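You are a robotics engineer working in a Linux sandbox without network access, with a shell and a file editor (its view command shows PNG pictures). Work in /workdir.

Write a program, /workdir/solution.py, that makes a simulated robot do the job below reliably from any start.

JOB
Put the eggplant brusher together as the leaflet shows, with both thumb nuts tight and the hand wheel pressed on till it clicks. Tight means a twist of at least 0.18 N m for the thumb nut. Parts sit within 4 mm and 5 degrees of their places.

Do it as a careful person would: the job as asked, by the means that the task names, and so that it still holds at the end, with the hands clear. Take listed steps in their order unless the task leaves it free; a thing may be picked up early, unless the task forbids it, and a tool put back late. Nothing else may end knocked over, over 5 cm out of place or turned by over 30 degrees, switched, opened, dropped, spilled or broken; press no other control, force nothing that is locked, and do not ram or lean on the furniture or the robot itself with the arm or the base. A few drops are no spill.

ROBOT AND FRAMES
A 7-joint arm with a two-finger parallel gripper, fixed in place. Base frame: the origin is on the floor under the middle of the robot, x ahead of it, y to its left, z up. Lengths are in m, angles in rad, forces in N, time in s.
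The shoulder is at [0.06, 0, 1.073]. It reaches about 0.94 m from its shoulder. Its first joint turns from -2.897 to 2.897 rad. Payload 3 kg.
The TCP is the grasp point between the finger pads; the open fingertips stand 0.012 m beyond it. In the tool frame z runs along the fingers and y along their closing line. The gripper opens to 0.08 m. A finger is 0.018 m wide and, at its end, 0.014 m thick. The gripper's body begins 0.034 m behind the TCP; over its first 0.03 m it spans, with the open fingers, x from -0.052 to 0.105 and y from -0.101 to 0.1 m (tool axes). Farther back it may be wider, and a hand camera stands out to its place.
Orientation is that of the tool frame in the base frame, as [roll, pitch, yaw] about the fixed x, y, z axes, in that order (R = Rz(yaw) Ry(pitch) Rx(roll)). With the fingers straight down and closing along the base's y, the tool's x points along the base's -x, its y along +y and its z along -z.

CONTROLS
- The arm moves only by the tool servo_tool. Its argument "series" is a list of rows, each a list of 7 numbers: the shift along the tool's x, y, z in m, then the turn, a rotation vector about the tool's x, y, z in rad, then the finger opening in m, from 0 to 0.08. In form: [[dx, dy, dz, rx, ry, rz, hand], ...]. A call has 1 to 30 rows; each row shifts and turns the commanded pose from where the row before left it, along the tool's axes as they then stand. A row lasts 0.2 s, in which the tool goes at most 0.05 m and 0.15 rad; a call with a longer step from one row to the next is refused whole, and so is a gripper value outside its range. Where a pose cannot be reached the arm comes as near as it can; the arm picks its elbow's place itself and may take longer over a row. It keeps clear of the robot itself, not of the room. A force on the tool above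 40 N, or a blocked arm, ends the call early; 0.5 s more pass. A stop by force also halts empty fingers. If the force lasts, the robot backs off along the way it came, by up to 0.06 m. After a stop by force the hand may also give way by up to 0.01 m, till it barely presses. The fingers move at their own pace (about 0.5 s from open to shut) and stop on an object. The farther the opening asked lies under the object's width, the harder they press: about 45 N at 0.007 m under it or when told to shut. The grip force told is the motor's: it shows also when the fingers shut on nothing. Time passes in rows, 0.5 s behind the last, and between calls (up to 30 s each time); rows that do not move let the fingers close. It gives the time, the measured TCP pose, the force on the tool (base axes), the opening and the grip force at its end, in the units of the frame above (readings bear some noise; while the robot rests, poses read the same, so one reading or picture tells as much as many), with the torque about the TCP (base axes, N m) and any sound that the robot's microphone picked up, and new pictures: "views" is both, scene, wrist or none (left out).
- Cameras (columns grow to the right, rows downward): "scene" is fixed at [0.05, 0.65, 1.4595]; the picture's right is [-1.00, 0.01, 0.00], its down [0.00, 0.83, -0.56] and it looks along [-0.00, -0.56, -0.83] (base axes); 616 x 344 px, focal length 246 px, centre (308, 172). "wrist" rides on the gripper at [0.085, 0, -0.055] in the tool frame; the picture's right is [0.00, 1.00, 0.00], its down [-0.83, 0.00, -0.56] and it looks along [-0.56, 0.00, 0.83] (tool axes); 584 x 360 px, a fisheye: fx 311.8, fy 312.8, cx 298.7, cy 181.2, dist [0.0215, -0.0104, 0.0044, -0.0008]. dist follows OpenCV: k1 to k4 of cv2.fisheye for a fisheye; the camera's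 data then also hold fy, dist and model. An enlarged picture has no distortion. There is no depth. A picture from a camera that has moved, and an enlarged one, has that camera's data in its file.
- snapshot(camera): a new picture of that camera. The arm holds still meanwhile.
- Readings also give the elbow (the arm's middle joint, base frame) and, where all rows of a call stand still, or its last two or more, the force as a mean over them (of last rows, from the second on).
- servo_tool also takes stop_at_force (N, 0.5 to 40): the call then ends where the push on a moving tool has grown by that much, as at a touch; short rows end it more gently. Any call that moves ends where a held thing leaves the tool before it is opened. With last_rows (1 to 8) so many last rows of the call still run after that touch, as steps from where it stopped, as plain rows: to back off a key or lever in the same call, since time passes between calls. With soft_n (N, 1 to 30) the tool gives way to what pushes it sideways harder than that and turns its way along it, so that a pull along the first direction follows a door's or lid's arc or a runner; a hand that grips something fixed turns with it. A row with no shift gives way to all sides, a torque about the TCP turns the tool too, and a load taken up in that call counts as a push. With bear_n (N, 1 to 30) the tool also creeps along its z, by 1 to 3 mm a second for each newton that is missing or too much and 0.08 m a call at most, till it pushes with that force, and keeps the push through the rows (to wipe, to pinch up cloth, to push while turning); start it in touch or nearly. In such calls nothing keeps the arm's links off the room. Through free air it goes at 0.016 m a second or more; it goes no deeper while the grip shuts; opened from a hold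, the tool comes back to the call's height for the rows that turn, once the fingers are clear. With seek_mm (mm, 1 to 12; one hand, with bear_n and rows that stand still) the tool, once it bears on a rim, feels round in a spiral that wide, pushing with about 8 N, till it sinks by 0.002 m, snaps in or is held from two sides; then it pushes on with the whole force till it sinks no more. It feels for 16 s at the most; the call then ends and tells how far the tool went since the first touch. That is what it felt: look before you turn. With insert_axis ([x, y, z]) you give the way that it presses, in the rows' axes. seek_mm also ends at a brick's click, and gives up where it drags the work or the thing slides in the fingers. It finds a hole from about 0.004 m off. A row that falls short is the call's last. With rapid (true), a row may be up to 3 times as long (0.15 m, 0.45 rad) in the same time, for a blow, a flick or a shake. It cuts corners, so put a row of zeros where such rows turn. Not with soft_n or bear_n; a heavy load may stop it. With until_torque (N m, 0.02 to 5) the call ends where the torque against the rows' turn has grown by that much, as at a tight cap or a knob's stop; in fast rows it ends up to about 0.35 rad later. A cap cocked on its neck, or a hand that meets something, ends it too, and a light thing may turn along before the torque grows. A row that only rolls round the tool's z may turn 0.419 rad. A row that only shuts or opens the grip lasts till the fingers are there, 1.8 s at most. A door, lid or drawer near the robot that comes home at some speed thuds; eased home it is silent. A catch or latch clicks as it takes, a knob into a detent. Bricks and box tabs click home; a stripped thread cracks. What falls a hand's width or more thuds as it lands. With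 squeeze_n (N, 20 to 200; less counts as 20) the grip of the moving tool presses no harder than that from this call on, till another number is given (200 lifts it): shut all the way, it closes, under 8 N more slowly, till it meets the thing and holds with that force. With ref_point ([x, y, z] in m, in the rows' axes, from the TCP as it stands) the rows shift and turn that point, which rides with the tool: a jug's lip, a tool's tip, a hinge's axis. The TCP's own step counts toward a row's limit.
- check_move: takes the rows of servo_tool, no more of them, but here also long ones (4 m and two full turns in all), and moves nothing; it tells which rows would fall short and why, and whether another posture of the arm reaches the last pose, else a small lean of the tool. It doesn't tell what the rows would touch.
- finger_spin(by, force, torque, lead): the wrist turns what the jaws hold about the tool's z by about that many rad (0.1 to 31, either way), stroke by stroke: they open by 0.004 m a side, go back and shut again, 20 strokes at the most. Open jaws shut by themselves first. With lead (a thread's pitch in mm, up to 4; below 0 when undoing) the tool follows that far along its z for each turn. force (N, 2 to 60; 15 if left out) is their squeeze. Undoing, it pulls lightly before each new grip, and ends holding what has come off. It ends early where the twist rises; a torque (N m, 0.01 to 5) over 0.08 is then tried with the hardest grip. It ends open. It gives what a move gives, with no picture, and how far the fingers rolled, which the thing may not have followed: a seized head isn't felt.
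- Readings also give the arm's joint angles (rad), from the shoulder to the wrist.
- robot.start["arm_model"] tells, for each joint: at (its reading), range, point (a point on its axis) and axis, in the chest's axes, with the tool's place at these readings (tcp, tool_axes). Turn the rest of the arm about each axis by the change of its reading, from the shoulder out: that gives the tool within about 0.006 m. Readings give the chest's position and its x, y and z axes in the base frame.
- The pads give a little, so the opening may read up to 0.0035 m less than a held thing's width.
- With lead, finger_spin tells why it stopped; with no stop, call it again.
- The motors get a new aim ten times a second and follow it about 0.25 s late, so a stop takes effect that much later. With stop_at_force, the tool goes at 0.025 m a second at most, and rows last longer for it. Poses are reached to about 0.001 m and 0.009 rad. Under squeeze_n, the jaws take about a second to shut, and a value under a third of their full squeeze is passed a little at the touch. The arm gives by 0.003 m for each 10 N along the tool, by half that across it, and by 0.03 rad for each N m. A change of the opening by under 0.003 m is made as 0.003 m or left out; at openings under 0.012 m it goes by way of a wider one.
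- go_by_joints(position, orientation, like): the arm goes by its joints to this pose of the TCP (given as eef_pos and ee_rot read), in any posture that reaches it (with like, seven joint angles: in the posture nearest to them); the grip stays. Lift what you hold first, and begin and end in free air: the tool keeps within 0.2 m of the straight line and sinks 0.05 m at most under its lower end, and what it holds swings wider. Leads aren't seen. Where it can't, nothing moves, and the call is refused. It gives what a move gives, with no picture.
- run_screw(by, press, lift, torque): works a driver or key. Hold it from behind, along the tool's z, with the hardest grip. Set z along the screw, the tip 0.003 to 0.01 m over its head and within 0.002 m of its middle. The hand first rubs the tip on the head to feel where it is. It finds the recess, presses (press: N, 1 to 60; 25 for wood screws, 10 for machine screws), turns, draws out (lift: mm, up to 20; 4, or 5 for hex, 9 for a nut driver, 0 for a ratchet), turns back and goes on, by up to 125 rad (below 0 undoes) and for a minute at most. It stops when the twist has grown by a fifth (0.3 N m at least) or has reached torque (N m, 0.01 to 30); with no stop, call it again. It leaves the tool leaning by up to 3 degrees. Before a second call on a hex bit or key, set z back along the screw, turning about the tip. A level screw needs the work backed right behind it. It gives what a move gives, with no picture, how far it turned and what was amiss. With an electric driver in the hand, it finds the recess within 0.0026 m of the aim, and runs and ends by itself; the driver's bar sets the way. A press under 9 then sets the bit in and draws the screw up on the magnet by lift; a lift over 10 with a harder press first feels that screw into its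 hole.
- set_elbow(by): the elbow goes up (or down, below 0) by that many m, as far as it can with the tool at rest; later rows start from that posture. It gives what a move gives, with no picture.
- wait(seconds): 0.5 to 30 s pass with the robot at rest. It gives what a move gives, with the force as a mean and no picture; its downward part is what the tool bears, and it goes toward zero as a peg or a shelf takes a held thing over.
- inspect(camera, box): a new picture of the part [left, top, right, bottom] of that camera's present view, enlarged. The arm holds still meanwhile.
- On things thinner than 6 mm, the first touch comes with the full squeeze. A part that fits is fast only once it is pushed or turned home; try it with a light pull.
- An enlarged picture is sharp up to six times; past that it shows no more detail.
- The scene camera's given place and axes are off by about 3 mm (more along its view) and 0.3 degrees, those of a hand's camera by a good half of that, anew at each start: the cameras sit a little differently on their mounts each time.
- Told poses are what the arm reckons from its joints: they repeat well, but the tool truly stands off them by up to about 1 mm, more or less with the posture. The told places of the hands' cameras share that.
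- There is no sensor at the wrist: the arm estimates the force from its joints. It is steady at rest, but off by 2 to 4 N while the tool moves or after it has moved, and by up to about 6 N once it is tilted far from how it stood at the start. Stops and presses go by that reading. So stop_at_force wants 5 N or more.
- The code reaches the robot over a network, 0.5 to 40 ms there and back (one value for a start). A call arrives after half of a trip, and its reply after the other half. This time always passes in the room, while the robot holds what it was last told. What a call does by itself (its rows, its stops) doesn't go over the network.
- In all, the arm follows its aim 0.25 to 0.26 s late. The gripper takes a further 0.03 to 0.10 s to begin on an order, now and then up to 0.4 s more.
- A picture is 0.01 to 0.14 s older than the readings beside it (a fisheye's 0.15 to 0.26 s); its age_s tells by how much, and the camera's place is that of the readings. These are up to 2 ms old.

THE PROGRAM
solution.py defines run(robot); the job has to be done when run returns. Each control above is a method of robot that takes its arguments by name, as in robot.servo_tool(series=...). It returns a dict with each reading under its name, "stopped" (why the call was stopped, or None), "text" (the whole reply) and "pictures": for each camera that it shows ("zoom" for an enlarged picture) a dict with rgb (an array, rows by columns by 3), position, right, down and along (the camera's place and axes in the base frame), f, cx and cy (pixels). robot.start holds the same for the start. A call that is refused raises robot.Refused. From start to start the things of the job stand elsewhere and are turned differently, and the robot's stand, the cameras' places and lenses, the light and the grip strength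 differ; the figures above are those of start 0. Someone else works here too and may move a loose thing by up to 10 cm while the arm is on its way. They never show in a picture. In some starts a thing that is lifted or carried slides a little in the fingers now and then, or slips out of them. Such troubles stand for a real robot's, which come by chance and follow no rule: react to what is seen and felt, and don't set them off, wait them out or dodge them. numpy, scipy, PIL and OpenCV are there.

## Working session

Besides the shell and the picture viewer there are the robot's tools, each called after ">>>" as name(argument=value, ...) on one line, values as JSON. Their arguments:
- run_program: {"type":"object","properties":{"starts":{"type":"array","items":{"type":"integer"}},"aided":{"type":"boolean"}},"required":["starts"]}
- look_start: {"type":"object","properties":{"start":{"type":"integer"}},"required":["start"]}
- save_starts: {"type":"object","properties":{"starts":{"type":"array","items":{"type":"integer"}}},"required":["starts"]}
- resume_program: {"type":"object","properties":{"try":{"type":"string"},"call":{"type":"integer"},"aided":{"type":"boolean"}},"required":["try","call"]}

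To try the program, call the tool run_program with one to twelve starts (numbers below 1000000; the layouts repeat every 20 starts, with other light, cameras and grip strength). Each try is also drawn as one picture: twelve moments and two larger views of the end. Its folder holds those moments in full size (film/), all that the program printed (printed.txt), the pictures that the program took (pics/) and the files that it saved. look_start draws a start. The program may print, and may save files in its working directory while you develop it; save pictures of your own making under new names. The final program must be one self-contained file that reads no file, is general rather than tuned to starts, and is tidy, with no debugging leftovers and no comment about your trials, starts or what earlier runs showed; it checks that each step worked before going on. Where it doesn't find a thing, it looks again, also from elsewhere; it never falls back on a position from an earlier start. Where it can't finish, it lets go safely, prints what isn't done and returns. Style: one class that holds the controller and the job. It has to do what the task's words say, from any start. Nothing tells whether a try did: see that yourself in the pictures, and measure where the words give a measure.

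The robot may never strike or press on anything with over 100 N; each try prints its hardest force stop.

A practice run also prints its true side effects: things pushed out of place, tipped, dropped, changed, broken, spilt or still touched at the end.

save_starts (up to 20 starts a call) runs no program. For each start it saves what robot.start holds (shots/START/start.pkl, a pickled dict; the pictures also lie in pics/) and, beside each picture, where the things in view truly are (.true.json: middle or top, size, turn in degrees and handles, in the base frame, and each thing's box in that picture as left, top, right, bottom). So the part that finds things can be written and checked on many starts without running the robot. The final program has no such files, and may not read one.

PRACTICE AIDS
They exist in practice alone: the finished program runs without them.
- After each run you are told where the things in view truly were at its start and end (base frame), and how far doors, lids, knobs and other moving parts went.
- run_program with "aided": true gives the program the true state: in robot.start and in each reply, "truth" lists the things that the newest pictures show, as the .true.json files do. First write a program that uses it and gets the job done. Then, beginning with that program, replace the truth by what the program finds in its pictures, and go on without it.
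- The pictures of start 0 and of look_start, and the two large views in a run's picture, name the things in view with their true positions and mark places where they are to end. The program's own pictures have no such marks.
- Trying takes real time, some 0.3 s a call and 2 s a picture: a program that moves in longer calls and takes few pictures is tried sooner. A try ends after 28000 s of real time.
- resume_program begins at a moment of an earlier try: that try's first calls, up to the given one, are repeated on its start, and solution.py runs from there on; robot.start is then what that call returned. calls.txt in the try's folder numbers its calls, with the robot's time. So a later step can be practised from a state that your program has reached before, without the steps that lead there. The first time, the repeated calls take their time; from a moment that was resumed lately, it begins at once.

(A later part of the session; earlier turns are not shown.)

```bash
cd /workdir && sed -n 521,1030p dev/d_job.py
```

```text
        if thing is self.held:
            grips, widths, cost = inv(self.hold.T)[None], np.array([self.hold.width]), np.zeros(1)
            pick_cost = np.zeros(1)
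        else:
            upright = lean(thing.T @ kind.grips) < MOST_LEAN
            grips, widths = kind.grips[upright], kind.widths[upright]
            cost = kind.costs[upright] + 0.6 * lean(thing.T @ grips)
            pick_cost = np.full(len(grips), np.nan)
        margins = np.zeros(len(grips))
        tipped = grips @ pose(R=angles(y=tip))
        slants = np.degrees(np.arccos(np.clip(-goals[:, 2, :3] @ tipped[:, :3, 2].T, -1, 1)))
        slants[clearance(shifted(goals, entry), kind.blocks, self.obstacles(goals[:, :3, 3], thing)) < 0.001] = 180
        cost = cost + 0.8 * slants + extra[:, None]
        pairs = np.argwhere(slants < slant)[np.argsort(cost[slants < slant], kind="stable")]
        best = Bag(cost=np.inf)
        while len(pairs) and cost[tuple(pairs[0])] < best.cost:
            (g, i), pairs = pairs[:300].T, pairs[300:]
            new = np.unique(i[np.isnan(pick_cost[i])])
            if len(new):
                pick_cost[new], margins[new] = self.pick_costs(thing, thing.T @ grips[new], widths[new])
                pairs = pairs[~np.isinf(pick_cost[pairs[:, 1]])]
            total = cost[g, i] + pick_cost[i]
            g, i, total = (v[total < best.cost] for v in (g, i, total))
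            if len(g):
                put_cost, release = self.put_costs(thing, goals[g] @ tipped[i], widths[i], entry)
                k = np.argmin(total + put_cost)
                if total[k] + put_cost[k] < best.cost:
                    g, i = g[k], i[k]
                    best = Bag(cost=total[k] + put_cost[k], goal=goals[g] @ tipped[i] @ inv(grips[i]), index=g,
                               grip=grips[i], width=widths[i], margin=margins[i], release=release[k])
        return best if np.isfinite(best.cost) else None

    def plan_seat(self, thing, seat):
        goals = self.frame.T @ seat.poses
        return self.plan(thing, goals, 6 * (1 - goals[:, 2, 2]), self.frame.T[:3, :3] @ seat.entry,
                         seat.slant + 4 * (thing is self.held))

    def free_spots(self, thing):
        """A few places on the bench where the kit was laid out, clear of other things and within easy reach."""
        radius = thing.kind.size / 2
        x, y = np.meshgrid(*[np.arange(-0.4, 0.41, 0.02)] * 2)
        points = self.centre + np.c_[x.ravel(), y.ravel(), 0 * x.ravel()]
        points = points[self.on_bench(points, radius + 0.02) & within(self.area, points, radius - 0.07)]
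        around = gather([(t.kind.blocks, t.T) for t in self.others(thing)])
        local = np.einsum("nmi,mij->nmj", points[:, None] - around.centres, around.axes)
        gaps = norm(np.maximum(np.abs(local) - around.halves, 0), axis=2) - radius
        tall = block_corners(around)[..., 2].max(1) > self.bench + 0.05
        merit = (np.minimum(gaps.min(1), 0.03) + 0.5 * np.minimum(gaps[:, tall].min(1), 0.1)
                 - 0.4 * np.maximum(np.abs(norm((points - self.shoulder)[:, :2], axis=1) - 0.54) - 0.1, 0))
        merit[gaps.min(1) < 0.005] = -np.inf
        spots = []
        while len(spots) < 3 and np.isfinite(merit).any():
            spots.append(points[np.argmax(merit)])
            merit[norm(points - spots[-1], axis=1) < 0.05] = -np.inf
        return spots

    def plan_aside(self, thing, seat):
        """A move to a free spot that leaves the thing lying its usual way, or else as near to that as can be."""
        kind = thing.kind
        now = levelled(kind, self.tool @ self.hold.T if thing is self.held else thing.T)[:3, :3]
        ways = [(150.0 * j, R @ home[:3, :3]) for j, R in enumerate(kind.rests[:2]) for home in seat.poses[::len(seat.poses) // 7 + 1]]
        choices = list(product(enumerate(self.free_spots(thing)), ways + [(400.0, now)], range(0, 360, 30)))
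        if not choices:
            return None
        goals = np.array([resting(kind, angles(z=yaw) @ R, spot, self.bench) for (_, spot), (_, R), yaw in choices])
        costs = np.array([8 * i + cost for (i, _), (cost, _), _ in choices])
        best = self.plan(thing, goals, costs, 0.02 * UP)
        if best and best.cost > 140 and kind.steady:
            tipped = [self.plan(thing, goals, costs + 30, 0.02 * UP, tip=tip) for tip in (kind.steady, -kind.steady)]
            best = min(filter(None, [best] + tipped), key=lambda plan: plan.cost)
            best.goal = shifted(best.goal, (self.bench - apply(best.goal, kind.corners)[:, 2].min()) * UP)
        return best

    def plan_drag(self, thing, _):
        """Where to bear on a thing with the shut fingers, and which way to slide it into the open."""
        kind = thing.kind
        centre = apply(thing.T, kind.middle)
        around = self.obstacles(centre, thing)
        lifted = shifted(thing.T, 0.0025 * UP)
        least = min(clearance(lifted[None], kind.blocks, around)[0], 0.0015) - 0.0007
        picks = thing.T @ kind.grips
        good = np.argsort(kind.costs + lean(picks))[:40]
        options = []
        for heading in range(0, 360, 12):
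            ways = np.arange(0.005, 0.141, 0.005)[:, None] * angles(z=heading)[:, 0]
            gaps = np.minimum.accumulate(clearance(shifted(np.tile(lifted, (len(ways), 1, 1)), ways), kind.blocks, around))
            free = (gaps > least) & self.on_bench(apply(thing.T, kind.corners) + ways[:, None], 0.006).all(1)
            for way, gap in zip(ways[free][3::3], gaps[free][3::3]):
                room = self.room(shifted(picks[good], way), kind.widths[good] + 0.008, around).max()
                been = any(norm(centre + way - place) < 0.02 for place in thing.trail)
                far = max(norm((centre + way - self.shoulder)[:2]) - 0.7, 0)
                worth = min(room, 0.008) + 0.5 * min(gap, 0.002) - 0.025 * norm(way) - 0.02 * been - 0.1 * far
                options.append((worth, way))
        top = np.r_[centre[:2], apply(thing.T, kind.corners)[:, 2].max()]
        touches = np.array([pose(top, angles(z=heading) @ angles(x=x, y=y) @ DOWN) @ drawn(-9 * np.sign(y), 0, -13)
                            for x, y in ((0, 0), (0, 12), (0, -12), (0, 25), (0, -25)) for heading in range(0, 360, 10)])
        for worth, way in sorted(options, key=lambda o: -o[0])[:20]:
            room = self.room(touches, np.zeros(len(touches)), around, [share * way for share in (0, 0.33, 0.67, 1)])
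            cost = crowding(room, 0.001) + lean(touches) - 500 * np.minimum(room, 0.015)
            fine = np.flatnonzero(np.isfinite(cost))
            if len(fine):
                fine = fine[self.reaches(touches[fine], shifted(touches[fine], way), self.raised(touches[fine]))]
            if len(fine):
                return Bag(cost=-5000 * worth, touch=touches[fine[np.argmin(cost[fine])]], way=way)
        return None

    def spare(self, thing, seat, frames):
        """For poses of the frame: the reach and the room left over when a part is brought to its seat plumb."""
        radii = np.arange(0.5, 1, 0.002)
        ladder = np.array([pose((self.shoulder[0] + r, self.shoulder[1], self.bench + 0.09), DOWN) for r in radii])
        span = radii[self.reaches(ladder)].max()
        kind, home = seat.kind, max(seat.poses, key=lambda T: T[2, 2])
        around = self.obstacles(self.frame.T[:3, 3], thing, *self.carried(self.frame))
        before = frames @ shifted(home, seat.entry)
        best = np.full(len(frames), -np.inf)
        for i in np.argsort(kind.costs + lean(home @ kind.grips), kind="stable")[:4]:
            tools = np.concatenate([frames @ home, before]) @ kind.grips[i]
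            reach = span - norm((tools[:, :3, 3] - self.shoulder)[:, :2], axis=1)
            room = clearance(tools, hand(kind.widths[i] + 0.008), around)
            best = np.maximum(best, np.minimum(reach, room).reshape(2, -1).min(0))
        return np.minimum(best, clearance(before, kind.blocks, around))

    def plan_shift(self, thing, seat):
        """A pull at a wall of the frame that leaves more to spare at a seat; the frame swings round as it follows."""
        frame, kind = self.frame, self.frame.kind
        now = self.spare(thing, seat, frame.T[None])[0]
        if now > 0.004:
            return None
        body = gather([(kind.blocks, np.eye(4))] + [(t.kind.blocks, t.home) for t in self.things if t.seat])
        around = self.obstacles(frame.T[:3, 3], *self.carried(frame))
        lifted = shifted(frame.T, 0.007 * UP)
        least = min(clearance(lifted[None], body, around)[0] - 0.001, 0.005)
        grips = kind.grips[lean(frame.T @ kind.grips) < 35]
        costs, margins = self.pick_costs(frame, frame.T @ grips, np.full(len(grips), kind.widths[0]))
        costs += lean(frame.T @ grips)
        best = Bag(worth=now + 0.002)
        for spot in np.unique(grips[np.isfinite(costs), :3, 3], axis=0):
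            i = np.argmin(np.where(norm(grips[:, :3, 3] - spot, axis=1) < MM, costs, np.inf))
            pick = frame.T @ grips[i]
            arm = (pick - frame.T)[:3, 3] * (1, 1, 0)
            ways = [length * angles(z=a)[:, 0] for length in np.arange(0.01, 0.061, 0.01) for a in range(0, 360, 15)]
            moves = np.array([[pose(pick[:3, 3] + s * way, turn(s * np.cross(arm, way) / (arm @ arm + FRAME_DRAG ** 2)))
                               @ pose(-pick[:3, 3]) for way in ways] for s in (0.33, 0.67, 1)])
            gaps = np.minimum(clearance((moves @ lifted).reshape(-1, 4, 4), body, around),
                              clearance((moves @ pick).reshape(-1, 4, 4), hand(0.03), around)).reshape(3, -1).min(0)
            worth = np.minimum(self.spare(thing, seat, moves[-1] @ frame.T), 0.012) - 0.03 * norm(ways, axis=1)
            worth[(gaps < least) | ~self.reaches(moves[-1] @ pick)] = -np.inf
            k = np.argmax(worth)
            if worth[k] > best.worth:
                best = Bag(worth=worth[k], cost=0, grip=grips[i], width=kind.widths[0], margin=margins[i], move=moves[-1, k])
        return best if best.worth > now + 0.002 else None

    def next_move(self, thing, seat):
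        """The best thing to do with a loose part, as (cost, action, plan)."""
        for rank, (planner, action) in enumerate(((self.plan_seat, self.fetch), (self.plan_shift, self.shift_frame),
                                                  (self.plan_aside, self.lay_aside), (self.plan_drag, self.drag))):
            plan = planner(thing, seat)
            if plan:
                return 1000 * rank + plan.cost, action, plan
        return np.inf, None, None

    # ------------------------------------------------------------ handling parts

    def grasp(self, thing, plan):
        """Looks once more from just above, and grips the thing."""
        self.set_opening(plan.width + plan.margin)
        self.travel(shifted(backed(thing.T @ plan.grip), 0.04 * UP))
        thing.T = self.still_there(thing)
        self.creep(backed(thing.T @ plan.grip))
        self.creep(thing.T @ plan.grip)
        self.set_opening(0)
        if not max(plan.width - 0.0045, 0.0007) < self.state["finger_gap"] < plan.width + 0.003:
            self.set_opening(plan.width + plan.margin)
            raise Setback(f"the fingers missed the {thing.name}")

    def take_hold(self, thing, plan):
        """Grips a part and notes how it looks between the fingers, so that a slide will show."""
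        self.grasp(thing, plan)
        miss = apply(inv(self.tool), (thing.T @ plan.grip)[:3, 3]) * (1, 0, 1)
        T = shifted(inv(plan.grip), miss)
        self.held = thing
        self.hold = Bag(T=T, seen=T, origin=thing.T, gap=self.state["finger_gap"], width=plan.width, tries=0)
        if self.screened(thing, self.tool[None])[0]:
            return
        if self.check_hold(-0.05) < 0.3:
            self.let_go(plan.margin)
            raise Setback(f"the {thing.name} is not between the fingers as it should be")
        if norm(apply(self.hold.T, thing.kind.middle) - apply(T, thing.kind.middle)) < 0.004:
            self.hold.T = T

    def pick(self, thing, plan):
        self.take_hold(thing, plan)
        if not self.glide(shifted(self.aim, 0.03 * UP), step=0.005, stop_at_force=15):
            self.let_go(plan.margin)
            raise Setback(f"the {thing.name} does not come free")

    def still_there(self, thing):
        view = self.picture(apply(thing.T, thing.kind.middle), thing.kind.size / 2 + 0.02)
        fit = self.remeasure(thing, [view], (1, 1, 0.3, 0.2, 0.2, 0.7))
        if fit.denied or norm(fit.T[:3, 3] - thing.T[:3, 3]) > 0.003:
            raise Setback(f"the {thing.name} has been moved")
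        return fit.T

    def check_hold(self, doubt=0.05):
        """Sees how the held thing has moved in the fingers; the pan may sag, being held by one wall."""
        kind, hold = self.held.kind, self.hold
        view = self.picture(apply(self.tool @ hold.T, kind.middle), kind.size / 2 + 0.015)
        T, share = follow_hold(view, kind, self.tool @ hold.seen, self.tool, [(t.kind.blocks, t.T) for t in self.others()],
                               doubt, sag=5 * (self.held.name == "pan"))
        hold.T, hold.seen = inv(self.tool) @ T @ inv(hold.seen) @ hold.T, inv(self.tool) @ T
        return share

    def sight_frame(self, views):
        """Measures the frame anew, and searches round its place if it fits poorly there; tells whether it was seen."""
        if self.held:
            for view in views:
                load = view.told @ inv(self.camera) @ self.hold.T
                view.near = gather([(view.near, np.eye(4)), (self.held.kind.blocks, load)])
        fit = self.remeasure(self.frame, views, STANDING)
        if fit.quality < 0.6:
            find = detect(views, self.frame.kind, self.beside(self.frame), self.bench, LEVEL, guess=self.frame.T)
            if find and find.quality > fit.quality + 0.15:
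                self.frame.T = pose(find.T[:3, 3] * (1, 1, 0) + self.bench * UP, levelled(self.frame.kind, find.T)[:3, :3])
                fit = self.remeasure(self.frame, views, STANDING)
        if fit.quality > 0.35:
            self.frame.T = fit.T
        return fit.quality > 0.35

    def let_go(self, margin):
        self.held.T, self.held = self.tool @ self.hold.T, None
        self.set_opening(self.hold.width + margin)
        self.move(backed(self.aim), step=0.005)
        self.rise()

    def set_down(self, plan):
        """Lowers the held thing onto the bench."""
        self.carry(plan.goal @ inv(self.hold.T))
        self.check_hold()
        put = plan.goal @ inv(self.hold.T)
        self.creep(shifted(put, 0.008 * UP))
        self.glide(shifted(put, -0.003 * UP), step=0.002, stop_at_force=6)
        self.let_go(plan.release)

    def fetch(self, thing, plan):
        """Takes up a part for its seat; one that is already part of the way in is only gripped."""
        if any(self.started(thing.T, seat) for seat in SEATS if seat.kind is thing.kind):
            self.take_hold(thing, plan)
        else:
            self.pick(thing, plan)

    def lay_aside(self, thing, plan):
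        self.pick(thing, plan)
        self.set_down(plan)

    def drag(self, thing, plan):
        thing.trail.append(apply(thing.T, thing.kind.middle))
        self.set_opening(0)
        self.travel(shifted(plan.touch, 0.06 * UP))
        self.still_there(thing)
        self.creep(shifted(plan.touch, 0.006 * UP))
        self.glide(shifted(plan.touch, -0.004 * UP), step=0.001, stop_at_force=5)
        self.glide(shifted(self.aim, plan.way), step=0.005, bear_n=5)
        thing.T = shifted(thing.T, (self.tool - plan.touch)[:3, 3] * (1, 1, 0))
        self.move(backed(self.aim), step=0.005)
        self.rise()

    def shift_frame(self, _, plan):
        """Draws the frame over the bench by a wall; the arm gives under the pull, so it aims a little beyond."""
        self.grasp(self.frame, plan)
        start, goal = self.aim, plan.move @ self.aim
        self.glide(blend(start, goal, 1 + 0.004 / norm((goal - start)[:3, 3])), step=0.003)
        self.glide(self.tool)
        self.frame.T = plan.move @ self.frame.T
        self.set_opening(plan.width + plan.margin)
        self.move(backed(self.aim), step=0.005)
        self.locate(self.frame)

    def tool_at(self, seat, home, out):
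        """The tool's pose with the held thing so far out of its seat."""
        return self.frame.T @ shifted(home, -out * seat.way) @ inv(self.hold.T)

    def shortfall(self, seat, home):
        return (home[:3, 3] - (inv(self.frame.T) @ self.tool @ self.hold.T)[:3, 3]) @ seat.way

    def present(self, seat, home):
        """Brings the held thing just before its seat, in line with it."""
        out = seat.depth + 0.008
        self.carry(self.tool_at(seat, home, out))
        before = self.frame.T
        if not self.sight_frame([self.picture(apply(before, home[:3, 3] * (0.7, 0.5, 0) + 0.06 * UP), 0.12)]):
            if not self.sight_frame(self.look(apply(before, self.frame.kind.corners), 0.24, 0.42, 61, 2,
                                              but=self.carried(self.frame))):
                self.frame.T = None
                raise Setback("the frame is not where it was")
            self.carry(self.tool_at(seat, home, out))
        if norm((self.frame.T - before)[:3, 3]) > 0.008:
            raise Setback("the frame has been moved")
        self.check_hold()
        self.creep(pose(self.tool_at(seat, home, out)[:3, 3] * (1, 1, 0) + self.aim[2, 3] * UP,
                        self.tool_at(seat, home, out)[:3, :3]))
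        self.creep(self.tool_at(seat, home, out))
        self.check_hold()
        self.creep(self.tool_at(seat, home, out - 0.004))

    def insert(self, seat, home):
        """Feeds the held thing in; where it catches it feels for the way, and failing that draws back."""
        if self.held is self.guard:  # caught at one end, it would swing in the fingers before any push is felt
            before = self.hold.T
            self.glide(self.tool_at(seat, home, seat.depth - 0.01), step=0.002, stop_at_force=7)
            self.check_hold()
            if attitude_gap(seat.kind, before, self.hold.T) > 2.5:
                self.draw_back(seat, home)
                raise Setback(f"the {seat.name} catches at one end")
        self.glide(self.tool_at(seat, home, -0.003), step=0.002, stop_at_force=7)
        if self.shortfall(seat, home) > seat.slack:
            axis = self.aim[:3, :3].T @ self.frame.T[:3, :3] @ seat.way
            self.call("servo_tool", series=[[0, 0, 0, 0, 0, 0, 0]] * 3, bear_n=9, seek_mm=3, insert_axis=axis.tolist())
            self.aim = self.tool
            self.glide(shifted(self.aim, self.aim[:3, :3] @ axis * (self.shortfall(seat, home) + 0.003)),
                       step=0.002, stop_at_force=7)
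        if self.shortfall(seat, home) > seat.slack:
            self.draw_back(seat, home)
            raise Setback(f"the {seat.name} does not go in")

    def draw_back(self, seat, home):
        out = seat.depth + 0.008 - self.shortfall(seat, home)
        if not self.glide(shifted(self.aim, self.frame.T[:3, :3] @ seat.way * -out), step=0.003, stop_at_force=12):
            self.let_go(0.006)

    def tighten(self, seat):
        """Spins the held nut down its stud till it is tight."""
        nut, self.held = self.held, None
        nut.T = self.tool @ self.hold.T
        for _ in range(7):
            tight = "rose to the torque" in str(self.call("finger_spin", by=31, lead=PITCH, torque=TWIST))
            self.aim, self.opening = self.tool, self.state["finger_gap"]
            if self.arm["range"][6][1] - self.state["joint angles"][6] < 0.15:
                self.glide(self.aim @ pose(R=angles(z=-90)))
            if tight:
                break
        self.move(backed(self.aim), step=0.005)
        if not tight:
            raise Setback(f"the {seat.name} does not come tight")

    def press_on(self, seat, home):
        """Pushes the held wheel along its shaft, bit by bit, till it clicks."""
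        way = self.frame.T[:3, :3] @ seat.way
        for _ in range(30):
            if self.clicked or self.shortfall(seat, home) < -0.006 or -way @ self.state["force"] > 35:
                break
            self.glide(shifted(self.aim, 0.001 * way))
        if not self.clicked:
            self.draw_back(seat, home)
            raise Setback(f"the {seat.name} does not click")
        self.glide(pose(self.tool[:3, 3], self.aim[:3, :3]))

    def confirm(self, thing, seat, home):
        """Looks at a part that has been put in; if it sits in its place, it belongs to the frame from now on."""
        kind = thing.kind
        thing.T = self.frame.T @ home
        views = self.look_at(thing, least=0.1)
        self.sight_frame(views)
        thing.T = goal = self.frame.T @ home
        fit = self.remeasure(thing, views, (3, 3, 3, 3, 3, 3))
        thing.T, thing.dropped = fit.T, True
        if fit.score < FOUND - 0.1 or norm(apply(fit.T, kind.middle) - apply(goal, kind.middle)) > 0.003 \
                or attitude_gap(kind, fit.T, goal) > 4:
            raise Setback(f"the {seat.name} does not sit in its place")
        thing.seat, thing.home = seat, inv(self.frame.T) @ fit.T
        self.frame.kind = joined(self.frame.kind, kind, thing.home)

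    # ------------------------------------------------------------ the job

    def set_up(self):
        wide = self.find_frame()
        self.calibrate()
        self.centre = self.frame.T[:3, 3]
        self.chart(wide)
        kit = [t for t in self.things if t.name != "packet"]
        self.survey(kit)
        self.area = hull(np.vstack([apply(t.T, t.kind.corners) for t in kit]))

    def take(self, seat):
        """Grips a part for a seat; one that can't be taken so as to go in is first moved into the open."""
        loose = [t for t in self.things if t.kind is seat.kind and not t.seat]
        if self.frame.T is None or any(t.T is None for t in loose):
            self.survey(loose)
        for _ in range(8):
            thing = min(loose, key=lambda t: self.urgency(t, seat)) if len(loose) > 1 else loose[0]
            self.locate(thing)
            _, action, plan = self.next_move(thing, seat)
            if not plan:
                break
            action(thing, plan)
            if self.held:
                return
        raise Setback(f"the {thing.name} can't be brought to lie so that it can be taken")

    def urgency(self, thing, seat):
        """Of two like parts the one that is in the way comes first, else the one that is easier to take."""
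        if thing.T is None:
            return np.inf
        return self.next_move(thing, seat)[0] - 9000 * self.started(thing.T, seat) - 500 * thing.dropped

    def started(self, T, seat):
        """Whether a part at a pose is already in line with its seat and part of the way in."""
        local = inv(self.frame.T) @ T
        short = seat.poses[0][:3, 3] - local[:3, 3]
        return (norm(np.cross(short, seat.way)) < 0.002 and short @ seat.way < seat.depth - 0.003
                and min(attitude_gap(seat.kind, local, home) for home in seat.poses) < 4)

    def fit_part(self, seat):
        if self.held and (self.frame.T is None or self.hold.tries > 1 or not self.plan_seat(self.held, seat)):
            self.put_away(seat)
        if not self.held:
            self.take(seat)
        thing, plan = self.held, self.plan_seat(self.held, seat)
        if not plan:
            raise Setback(f"the {thing.name} does not sit well in the fingers")
        home = seat.poses[plan.index]
        self.hold.tries += 1
        self.clicked = False
        if not self.started(self.tool @ self.hold.T, seat):
            self.present(seat, home)
        self.insert(seat, home)
        if thing.name == "wheel":
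            self.press_on(seat, home)
        if thing.name == "nut":
            self.tighten(seat)
        else:
            self.let_go(plan.release)
        self.confirm(thing, seat, home)

    def put_away(self, seat):
        """Frees the hand by putting back what it holds, or by laying it on the bench."""
        plan = self.plan(self.held, self.hold.origin[None], np.zeros(1), 0.02 * UP) or self.plan_aside(self.held, seat)
        if not plan:
            raise Setback(f"there is no room to lay the {self.held.name} down")
        self.set_down(plan)

    def recover(self):
        """Gets the hand back into free air."""
        self.aim = self.tool
        if self.held:
            self.glide(shifted(self.aim, 0.02 * UP), step=0.005, stop_at_force=15)
            self.check_hold()
        else:
            if self.raised(self.aim)[2, 3] > self.aim[2, 3] + 0.05:
                self.glide(backed(self.aim), step=0.005)
            self.rise()

    def persist(self, step, *arguments):
        """Tries a step again and again; tells whether it worked."""
        for self.tries in range(TRIES):
            try:
                if self.tries:
                    self.recover()
                step(*arguments)
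                return True
            except (Setback, self.robot.Refused) as setback:
                print(setback)
        return False

    def clear_away(self):
        """Lays down what may still be held, in the end just where it is, and lifts the hand clear."""
        if self.held and self.tries < TRIES - 2:
            self.put_away(next(seat for seat in SEATS if seat.kind is self.held.kind))
        elif self.held:
            self.glide(shifted(self.aim, (self.bench - self.aim[2, 3]) * UP), step=0.005, stop_at_force=6)
            self.let_go(0.008)
        self.aim = self.tool
        self.rise()

    def assemble(self):
        remaining = list(SEATS)
        if self.persist(self.set_up):
            while remaining and self.persist(self.fit_part, remaining[0]):
                print(f"The {remaining.pop(0).name} is in place.")
        self.persist(self.clear_away)
        print("Not done: " + ", ".join(seat.name for seat in remaining) if remaining else "The brusher is assembled.")


def backed(T):
    """A tool pose drawn back along the fingers."""
    return shifted(T, -0.025 * T[:3, 2])


def levelled(kind, T):
    """The pose turned about the thing's middle into the nearest of the ways in which it lies flat."""
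    if kind.axis is None:
        up = max(np.r_[T[:3, :3].T, -T[:3, :3].T], key=lambda v: v[2])
    else:
        axis = T[:3, kind.axis]
        up = axis * np.sign(axis[2]) if abs(axis[2]) > 0.7 else unit(UP - axis * axis[2])
    R = turn(unit(np.cross(up, UP)) * np.arccos(min(up[2], 1))) @ T[:3, :3]
    return pose(apply(T, kind.middle) - R @ kind.middle, R)


def crowding(room, least):
    """The cost of passing things this closely."""
    return np.where(room > least, np.maximum(0.004 - room, 0) * 8000, np.inf)


def run(robot):
    Assembler(robot).assemble()
```

```bash
cd /workdir && cat dev/c_vision.py
```

```text
# ---------------------------------------------------------------- vision

FOUND = 0.52  # the score from which a fit counts as the thing
FREE = (15, 15, 15, 20, 20, 20)  # spreads of a fit: mm along, degrees about x, y, z
LOOSE = (8, 8, 6, 15, 15, 10)
LEVEL = (8, 8, 0.5, 0.1, 0.1, 5)
KNOWN = (2, 2, 1, 2, 2, 2)
STANDING = (2, 2, 0.1, 0.05, 0.05, 1)


def white_balance(rgb):
    """Channel gains that give the blue bench its standard colour; None if too little of it shows."""
    pixels = cv2.blur(rgb, (5, 5))[::3, ::3].reshape(-1, 3).astype(np.float32) + 1
    bright = pixels[pixels.min(1) >= np.percentile(pixels.min(1), 80)]
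    r, g, b = (pixels / np.median(bright, 0)).T
    blue = (b > 1.2 * r) & (b < 1.9 * r) & (g > 1.08 * r) & (b > g) & (b > 0.25)
    return np.float32([0.375, 0.46, 0.53]) / np.median(pixels[blue], 0) if blue.mean() > 0.03 else None


def colour_masks(rgb, gains):
    balanced = cv2.GaussianBlur(rgb.astype(np.float32), (0, 0), 1.0) * gains
    h, s, v = cv2.split(cv2.cvtColor(balanced, cv2.COLOR_RGB2HSV))
    printed = np.uint8(((h > 85) & (h < 130) | (h > 245) & (h < 310)) & (s > 0.25))
    cv2.drawContours(printed, cv2.findContours(printed, cv2.RETR_EXTERNAL, cv2.CHAIN_APPROX_SIMPLE)[0], -1, 1, -1)
    yellow = (h > 37) & (h < 85) & ((s > 0.42) | (s > 0.2) & (v > 0.85))
    dark = (v < 0.7) & (s < 0.12) | (v < 0.42) & (s < 0.17) | (v < 0.25) & (s < 0.25) | (v < 0.15) & (s < 0.45)
    return {
        "green": (h > 130) & (h < 180) & (s > 0.25),
        "yellow": yellow,
        "brass": yellow | (h < 120) & (s > 0.72) & (printed == 0),  # it mirrors what stands beside it
        "orange": (h > 20) & (h < 37) & (s > 0.6) | (h > 15) & (h < 22) & (s > 0.45),
        "red": ((h < 12) | (h > 340)) & (s > 0.3) | (h < 20) & (s > 0.55),
        "wood": (h > 15) & (h < 42) & (s > 0.22) & (s < 0.62),
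        "dark": cv2.morphologyEx(np.uint8(dark), cv2.MORPH_OPEN, np.ones((5, 5), np.uint8)) > 0,
        "white": (s < 0.17) & (v > 0.25),
        "bench": (h > 185) & (h < 230) & (s > 0.18) & (v > 0.22),
        "print": printed > 0,
        "glare": rgb[..., :2].min(2) > 250,
        "any": v >= 0,
    }


def make_view(picture, gains, mount, near):
    """A pinhole picture with its camera; mount corrects the camera's told pose, near are the hand's blocks."""
    axes = np.array([picture["right"], picture["down"], picture["along"]]).T
    told = pose(picture["position"], turn(turn_vector(axes)))
    rgb = picture["rgb"]
    return Bag(told=told, T=told @ mount, f=picture["f"], centre=np.array([picture["cx"], picture["cy"]]) - 0.5,
               rgb=rgb, tone=cv2.GaussianBlur(np.sqrt(rgb.astype(np.float32) + 4), (0, 0), 0.8),
               masks=colour_masks(rgb, gains), shape=rgb.shape[:2], near=near, field=np.ones(rgb.shape[:2], bool))


def project(view, points):
    q = (points - view.T[:3, 3]) @ view.T[:3, :3]
    return view.centre + view.f * q[..., :2] / np.maximum(q[..., 2:], 5 * MM)


def on_level(view, pixels, height):
    """Where the rays of the pixels meet a level plane."""
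    flat = (np.asarray(pixels) - view.centre) / view.f
    rays = np.concatenate([flat, np.ones_like(flat[..., :1])], -1) @ view.T[:3, :3].T
    return view.T[:3, 3] + rays * (height - view.T[2, 3]) / np.minimum(rays[..., 2:], -0.05)


def in_picture(view, pixels, margin=0):
    return ((pixels >= margin) & (pixels <= np.array(view.shape[::-1]) - 1 - margin)).all(-1)


def pixels_per_m(view, point):
    return view.f / max((point - view.T[:3, 3]) @ view.T[:3, 2], 0.03)


def has_colour(views, colour, points):
    """Which points show the colour in one of the views."""
    found = np.zeros(points.shape[:-1], bool)
    for view in views:
        pixels = project(view, points)
        inside = in_picture(view, pixels)
        u, v = np.round(pixels[inside]).astype(int).T
        found[inside] |= view.masks[colour][v, u]
    return found


def paint(shape, outlines):
    """A mask of the convex hulls of some sets of pixels."""
    mask = np.zeros(shape, np.uint8)
    for pixels in outlines:
        cv2.fillConvexPoly(mask, cv2.convexHull(np.int32(np.clip(pixels, -4000, 4000) * 8)), 1, shift=3)
    return mask > 0


def outlines(view, kind, T):
    return [project(view, apply(T, solid.corners)) for solid in kind.painted]


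def evidence(view, kind, others, floor):
    """Where a view shows the kind's colour and no other thing claims it, and where it plainly doesn't."""
    corners = block_corners(gather([(view.near, np.eye(4))] + [(t.kind.blocks, t.T) for t in others]))
    ahead = ((corners - view.T[:3, 3]) @ view.T[:3, 2]).min(1) > 5 * MM
    covered = paint(view.shape, project(view, corners[ahead & (corners[..., 2].max(1) > floor)]))
    coloured = np.any([view.masks[colour] for colour in kind.colours], 0)
    own = coloured & ~paint(view.shape, project(view, block_corners(view.near)))
    for colour in {t.kind.colour for t in others}:
        own &= ~(view.masks[colour] & paint(view.shape, [o for t in others if t.kind.colour == colour
                                                         for o in outlines(view, t.kind, t.T)]))
    return own, ~coloured & ~covered & ~view.masks["glare"]


def stamp(view, kind, T, scale):
    """The outline of a thing, filled, and a band round it, at a scale of the picture; with their corner pixel."""
    pixels = [(o + 0.5) * scale - 0.5 for o in outlines(view, kind, T)]
    band = max(2, int(round(4 * MM * scale * pixels_per_m(view, T[:3, 3]))))
    corner = np.floor(np.vstack(pixels).min(0)).astype(int) - band - 1
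    size = np.minimum(np.ceil(np.vstack(pixels).max(0)).astype(int) + band + 2 - corner, 400)
    inside = paint(tuple(size[::-1]), [p - corner for p in pixels]).astype(np.float32)
    rim = cv2.dilate(inside, np.ones((2 * band + 1,) * 2, np.uint8)) - inside
    return inside / max(inside.sum(), 1), rim / max(rim.sum(), 1), corner


def shrink(view, kind, others, level):
    """The evidence of a view, scaled down to what the kind's size calls for."""
    across = kind.size * pixels_per_m(view, on_level(view, view.centre, level))
    side = int(np.clip((45 + 150 * kind.size) / across, 0.1, 1) * view.shape[1])
    scale = side / view.shape[1]
    size = (side, int(round(view.shape[0] * scale)))
    own, lacking = (cv2.resize(m.astype(np.float32), size, interpolation=cv2.INTER_AREA)
                    for m in evidence(view, kind, others, level + 10 * MM))
    return Bag(view=view, scale=scale, own=own, lacking=lacking, whole=np.ones_like(own))


def window(image, corner, shape):
    return cv2.warpAffine(image, np.float32([[1, 0, -corner[0]], [0, 1, -corner[1]]]), shape[::-1],
                          flags=cv2.INTER_NEAREST)


def agreement(maps, kind, T):
    """How well the colour fills the thing's outline and stops there (up to 1), and how much of it shows."""
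    total = seen = 0.0
    for m in maps:
        if (apply(T, kind.middle) - m.view.T[:3, 3]) @ m.view.T[:3, 2] < 0.03:
            continue
        inside, rim, corner = stamp(m.view, kind, T, m.scale)
        own, lacking = window(m.own, corner, inside.shape), window(m.lacking, corner, inside.shape)
        shown = ((own + lacking) * inside).sum()
        spill = (own * rim).sum() / max((window(m.whole, corner, rim.shape) * rim).sum(), 0.05)
        total += ((own - lacking) * inside).sum() - shown * spill
        seen += shown
    return total / max(seen, 0.7), seen


def resting(kind, R, point, level):
    """The pose of a thing that lies on a level with its middle over a point."""
    T = pose((0, 0, 0), R)
    return shifted(T, [*(point - R @ kind.middle)[:2], level - apply(T, kind.corners)[:, 2].min()])


def best_overlap(m, kind, R, point, level, radius):
    """Slides the outline of a thing that lies turned by R over a view, round a point; the best (score, pose)."""
    T = resting(kind, R, point, level)
    reach = int(radius * pixels_per_m(m.view, point) * m.scale) + 2
    inside, rim, corner = stamp(m.view, kind, T, m.scale)
    own, lacking = (window(image, corner - reach, tuple(np.add(inside.shape, 2 * reach))) for image in (m.own, m.lacking))
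    score = cv2.matchTemplate(own - lacking, inside, cv2.TM_CCORR) - cv2.matchTemplate(own, rim, cv2.TM_CCORR)
    _, value, _, at = cv2.minMaxLoc(score)
    middle = apply(T, kind.middle)
    pixel = project(m.view, middle) + (np.array(at) - reach) / m.scale
    return value + favour(kind, T), shifted(T, on_level(m.view, pixel, middle[2]) - middle)


def likely_poses(m, kind, point, level):
    """Distinct poses round a point whose outlines suit a view."""
    found = sorted((best_overlap(m, kind, angles(z=yaw) @ rest, point, level, kind.size / 2) for rest in kind.rests
                    for yaw in range(0, 1 if kind.axis is not None and abs(rest[2, kind.axis]) > 0.9 else kind.yaws, 18)),
                   key=lambda f: -f[0])
    chosen = []
    for value, T in found:
        if len(chosen) < 8 and value > max(found[0][0] - 0.25, 0) and all(attitude_gap(kind, T, c) > 40 for c in chosen):
            chosen.append(max((best_overlap(m, kind, angles(z=yaw) @ T[:3, :3], apply(T, kind.middle), level, kind.size / 10)
                               for yaw in (-8, -4, 0, 4, 8)), key=lambda f: f[0])[1])
    return chosen


def favour(kind, T):
    """A thing most likely lies its usual way."""
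    return 0.05 * (T[2, 2] > 0.95 or kind.axis == 0 and abs(T[2, 0]) < 0.2)


def attitude_gap(kind, A, B):
    """The angle in degrees between two poses of a thing; a round thing's own spin doesn't count."""
    if kind.axis is None:
        return np.degrees(norm(turn_vector(A[:3, :3].T @ B[:3, :3])))
    return np.degrees(np.arccos(np.clip(A[:3, kind.axis] @ B[:3, kind.axis], -1, 1)))


def visible_edges(view, kind, T, around):
    eye = apply(inv(T), view.T[:3, 3])
    toward = unit(eye - kind.points)
    a, b = (toward * kind.first).sum(1), (toward * kind.second).sum(1)
    points = apply(T, kind.points)
    index = np.flatnonzero(np.where(kind.sharp, np.maximum(a, b) > 0.02, a * b < 0)
                           & in_picture(view, project(view, points), 4))
    index = index[~behind_solids(kind.solids, kind.points[index], eye)]
    return index[~behind_blocks(gather([(view.near, np.eye(4))] + around), points[index], view.T[:3, 3])]


def match_edges(view, kind, T, index, reach):
    """For edge points of the model: the offset in pixels to the edge in the picture, its worth and its slope."""
    points = apply(T, kind.points[index])
    pixels = project(view, points)
    along = unit(project(view, points + kind.tangents[index] @ T[:3, :3].T * MM) - pixels)
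    across = np.c_[-along[:, 1], along[:, 0]]
    steps = np.arange(-int(reach) - 4, int(reach) + 5)
    line = np.float32(pixels[:, None] + steps[:, None] * across[:, None])
    tones = sum(cv2.remap(view.tone, line + np.float32(side * along[:, None]), None, cv2.INTER_LINEAR,
                          borderMode=cv2.BORDER_REPLICATE) for side in (-1.5, 0, 1.5)) / 3
    own = cv2.remap(np.uint8(view.masks[kind.colour] | view.masks["glare"]), line, None, cv2.INTER_NEAREST)
    slope = norm(tones[:, 2:] - tones[:, :-2], axis=2)
    before, here, after = slope[:, :-2], slope[:, 1:-1], slope[:, 2:]
    worth = np.where(cv2.dilate(own, np.ones((1, 7), np.uint8))[:, 2:-2] | kind.bare[index, None], 1.0, 0.3)
    peaks = ((here >= before) & (here > after)) * worth * np.minimum(here, 1.5)
    peaks *= np.exp(-0.5 * (steps[2:-2] / reach) ** 2)
    best = np.arange(len(points)), peaks.argmax(1)
    before, here, after = before[best], here[best], after[best]
    offset = steps[2:-2][best[1]] + np.clip(0.5 * (before - after) / np.minimum(before - 2 * here + after, -1e-6), -0.5, 0.5)
    q = (points - view.T[:3, 3]) @ view.T[:3, :3]
    gradient = (np.c_[across, -(across * q[:, :2]).sum(1) / q[:, 2]] * view.f / q[:, 2:]) @ view.T[:3, :3].T
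    return points, offset, (peaks[best] > 0) * worth[best] * np.clip((here - 0.15) / 0.5, 0, 1), gradient


def fit_edges(views, kind, T, pivot, spread, around, reaches=(5, 3.5, 2.5, 1.5, 1, 0.6, 0.4), mount=None):
    """Moves a pose till the model's edges lie on those of the views; gives it with the share that do.

    spread: how far it may plausibly shift (mm) along and turn (degrees) about the axes of pivot.
    reaches: how far (mm) to look for an edge in each round. With a mount, that is fitted too, in place.
    """
    sigma = np.r_[np.array(spread[:3]) * MM, np.radians(spread[3:]), [] if mount is None else [3 * MM] * 3 + [0.004] * 3]
    x, local, quality = np.zeros(len(sigma)), inv(pivot) @ T, 0.0
    for count, reach in enumerate(reaches):
        if count % 3 == 0:
            shown = [(v, i) for v in views for i in [visible_edges(v, kind, T, around)] if len(i) > 5]
        if not shown:
            break
        rows = []
        for view, index in shown:
            pixels = float(np.clip(reach * MM * pixels_per_m(view, T[:3, 3]), 2, 30))
            points, offset, worth, g = match_edges(view, kind, T, index, pixels)
            A, C = pivot[:3, :3], view.T[:3, :3]
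            rows.append(np.c_[offset, worth, np.full(len(g), pixels), g @ A,
                              np.cross(points - apply(pivot, x[:3]), g) @ A,
                              -g @ C, -np.cross(points - view.T[:3, 3], g) @ C])
        rows = np.vstack(rows)
        offset, worth, pixels, J = rows[:, 0], rows[:, 1], rows[:, 2], rows[:, 3:3 + len(x)]
        step = np.zeros(len(x))
        for share in (1, 2, 3, 3):
            w = worth / (1 + ((offset - J @ step) * share / pixels) ** 2) ** 2 / 4
            step = np.linalg.solve(J.T @ (J * w[:, None]) + np.diag(sigma ** -2), J.T @ (w * offset) - x / sigma ** 2)
        x += step
        T = pivot @ pose(x[:3], turn(x[3:6])) @ local
        quality = float(np.mean(worth * (np.abs(offset - J @ step) < np.maximum(pixels * 0.75, 1.2))))
        if mount is not None:
            mount[:] = mount @ pose(step[6:9], turn(step[9:]))
            for view in views:
                view.T = view.told @ mount
    return unspun(kind, T, pivot @ local), quality


def unspun(kind, T, like):
    """A round thing's pose without the spin about its own axis that it has against another pose."""
    if kind.axis is None:
        return T
    old, new = like[:3, kind.axis], T[:3, kind.axis]
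    return pose(T[:3, 3], turn(unit(np.cross(old, new)) * np.radians(attitude_gap(kind, like, T))) @ like[:3, :3])


def edge_tally(views, kind, T, around):
    """How many edge points of the model the views bear out, and how many should show."""
    matched = count = 0
    for view in views:
        index = visible_edges(view, kind, T, around)
        if len(index):
            reach = max(2.0, 0.8 * MM * pixels_per_m(view, T[:3, 3]))
            _, offset, worth, _ = match_edges(view, kind, T, index, reach)
            matched, count = matched + (worth * (np.abs(offset) < reach)).sum(), count + len(index)
    return np.array([matched, count])


def has_room(kind, T, others):
    """Whether a thing can be at a pose without cutting into another; holders are drawn too coarsely to tell."""
    solid = [(t.kind.blocks, t.T) for t in others if t.kind.colour not in ("wood", "any")]
    return not solid or kind.colour == "wood" or clearance(T[None], kind.blocks, gather(solid))[0] > -0.005


def measure(views, maps, kind, T, others, spread):
    """Fits a lying thing near a pose; the score joins the agreement of its outline and of its edges."""
    around = [(t.kind.blocks, t.T) for t in others]
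    T, quality = fit_edges(views, kind, T, pose(apply(T, kind.middle)), spread, around)
    filled, seen = agreement(maps, kind, T)
    return Bag(T=T, score=(filled + quality) / 2 + favour(kind, T), filled=filled, quality=quality, seen=seen,
               denied=seen > 0.3 and filled * max(0.7 / seen, 1) + 2 * quality < 0.65)


def colour_patches(m, kind, level):
    """Where a view shows most of the kind's colour on the bench, as (amount, map, point)."""
    width = max(3, int(0.6 * kind.size * m.scale * pixels_per_m(m.view, on_level(m.view, m.view.centre, level))))
    own = m.own * cv2.resize(np.float32(m.view.field), m.own.shape[::-1])
    amount = cv2.blur(own, (width, width), borderType=cv2.BORDER_CONSTANT)
    for _ in range(3):
        _, value, _, at = cv2.minMaxLoc(amount)
        cv2.circle(amount, at, int(1.3 * width), 0, -1)
        if value > 0.04:
            yield value, m, on_level(m.view, np.array(at) / m.scale, level + kind.height / 2)


def merit(fit, kind, others):
    return fit.score + 0.1 * min(fit.seen, 1.5) - 0.3 * (not has_room(kind, fit.T, others))


def jostle(views, maps, kind, best, others, rounds):
    """Improves a poor fit by trying poses all round it, for a thing may have come to rest at any slant."""
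    chance = np.random.default_rng(0)
    for _ in range(rounds):
        if best.quality > 0.78 and merit(best, kind, others) > 0.8:
            break
        middle, scale = apply(best.T, kind.middle), chance.uniform(0.3, 1)
        trials = [pose(middle + chance.normal(0, 0.1 * scale * kind.size, 3), turn(chance.normal(0, 0.35 * scale, 3)))
                  @ shifted(best.T, -middle) for _ in range(6)]
        fit = measure(views, maps, kind, max(trials, key=lambda T: agreement(maps, kind, T)[0]), others, FREE)
        best = max(best, fit, key=lambda f: merit(f, kind, others))
    return best


def detect(views, kind, others, level, spread, heights=(0,), guess=None, rounds=0):
    """Searches the views for a thing of a kind, anywhere or near a guess of its pose; the best find, if any."""
    def promise(T):
        filled, seen = agreement(maps, kind, T)
        return filled + favour(kind, T) + 0.1 * min(seen, 1.5)

    maps = [shrink(v, kind, others, level) for v in views]
    patches = sorted((p for m in maps for p in colour_patches(m, kind, level)), key=lambda p: -p[0])
    tried, starts = [], []
    for _, m, point in patches:
        if guess is not None and norm((point - apply(guess, kind.middle))[:2]) > 0.03 + kind.size / 2:
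            continue
        if len(tried) == 6 or sum(norm(point - p) < kind.size / 2 for p in tried) > 1:
            continue
        tried.append(point)
        for T in likely_poses(m, kind, point, level):
            u, v = np.clip(project(m.view, apply(T, kind.middle)), 0, np.array(m.view.shape[::-1]) - 1).astype(int)
            if m.view.field[v, u]:
                ray = m.view.T[:3, 3] - apply(T, kind.middle)
                starts.append(max(((promise(S) - 0.5 * abs(h), S) for h in heights
                                   for S in [shifted(T, ray * h / ray[2])]), key=lambda s: s[0]))
    starts.sort(key=lambda s: -s[0])
    starts = [T for value, T in starts[:6] if value > max(starts[0][0] - 0.2, 0.15)] + [guess] * (guess is not None)
    if not starts:
        return None
    best = max((measure(views, maps, kind, T, others, spread) for T in starts), key=lambda f: merit(f, kind, others))
    best = jostle(views, maps, kind, best, others, rounds)
    if kind.twin is not None:
        around = [(t.kind.blocks, t.T) for t in others]
        gain = edge_tally(views, kind, best.T @ kind.twin, around) - edge_tally(views, kind, best.T, around)
        if gain[0] > 0.4 * gain[1]:
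            best = measure(views, maps, kind, best.T @ kind.twin, others, spread)
    return best if best.score > FOUND and best.seen > 0.3 and has_room(kind, best.T, others) else None


def follow_hold(view, kind, known, tool, around, doubt, sag):
    """The pose of a thing between the fingers, and the share of its edges that bear it out.

    It counts as still at the known pose unless another fits better by the doubt, and by more the less that
    one lies straight below it. sag: by how many degrees it may hang over sideways.
    """
    def share(T):
        matched, count = edge_tally([view], kind, T, around)
        return matched / max(count, expected, 1)

    def worth(T):
        slide = apply(T @ inv(known), tool[:3, 3]) - tool[:3, 3]
        odd = norm(slide - UP * min(slide[2], 0)) / MM + attitude_gap(kind, T, known) / (1 + sag / 2)
        return share(T) - min(0.015 * odd, 0.12)

    expected = edge_tally([view], kind, known, around)[1]
    firm = fit_edges([view], kind, known, tool, (0.3, 0.3, 0.3, 0.4, 0.5, 0.4), around, (1.5, 1, 0.6))[0]
    starts = [drawn(0, 0, z, angles(x=tip)) for tip, z in product({0, sag, -sag}, (0, 4, 8))]
    fits = [fit_edges([view], kind, tool @ start @ inv(tool) @ known, tool, (1, 0.5, 3, 1 + sag, 2, 1), around,
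                      (3, 2.5, 1.5, 1, 0.6, 0.4))[0] for start in starts]
    starts = [drawn(0, 0, 0, angles(y=swing)) for swing in (0, 8, -8)]
    if max(map(share, fits)) < 0.65:
        starts += [drawn(x, 0, z, angles(y=swing)) for x, z, swing in product((0, 7, -7), (0, 6), (0, 15, -15, 28, -28))]
    fits += [fit_edges([view], kind, tool @ start @ inv(tool) @ known, tool, (4, 0.5, 4, 1 + sag, 8, 1), around)[0]
             for start in starts]
    slid = max(fits, key=worth)
    T = slid if worth(slid) > max(share(firm) + doubt, 0.3) else firm
    return T, share(T)


def bench_points(view, level):
    """Where a view shows the blue bench top."""
    v, u = np.nonzero(cv2.erode(np.uint8(view.masks["bench"]), np.ones((7, 7), np.uint8))[::2, ::2])
    return on_level(view, np.c_[u, v] * 2.0, level)[:, :2]


def find_leaflet(views, centre, back):
    """The pose of the leaflet's lower edge: a white strip with bench before it, behind the centre."""
    best = 0, None
    for skew in np.arange(-12, 12.1, 1.5):
        R = angles(z=skew) @ np.c_[np.cross(back, UP), back, UP]
        x, y = np.meshgrid(np.arange(-0.5, 0.5, 0.005), np.arange(0.05, 0.4, 0.002))
        points = centre + np.dstack([x, y, 0 * x]) @ R.T
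        edge = has_colour(views, "bench", points)[:-3] & has_colour(views, "white", points)[3:]
        _, value, _, (i, j) = cv2.minMaxLoc(cv2.blur(np.float32(edge), (85, 3), borderType=cv2.BORDER_CONSTANT))
        if value > best[0]:
            best = value, pose(points[j + 2, i], R)
    return best[1] if best[0] > 0.25 else None
```

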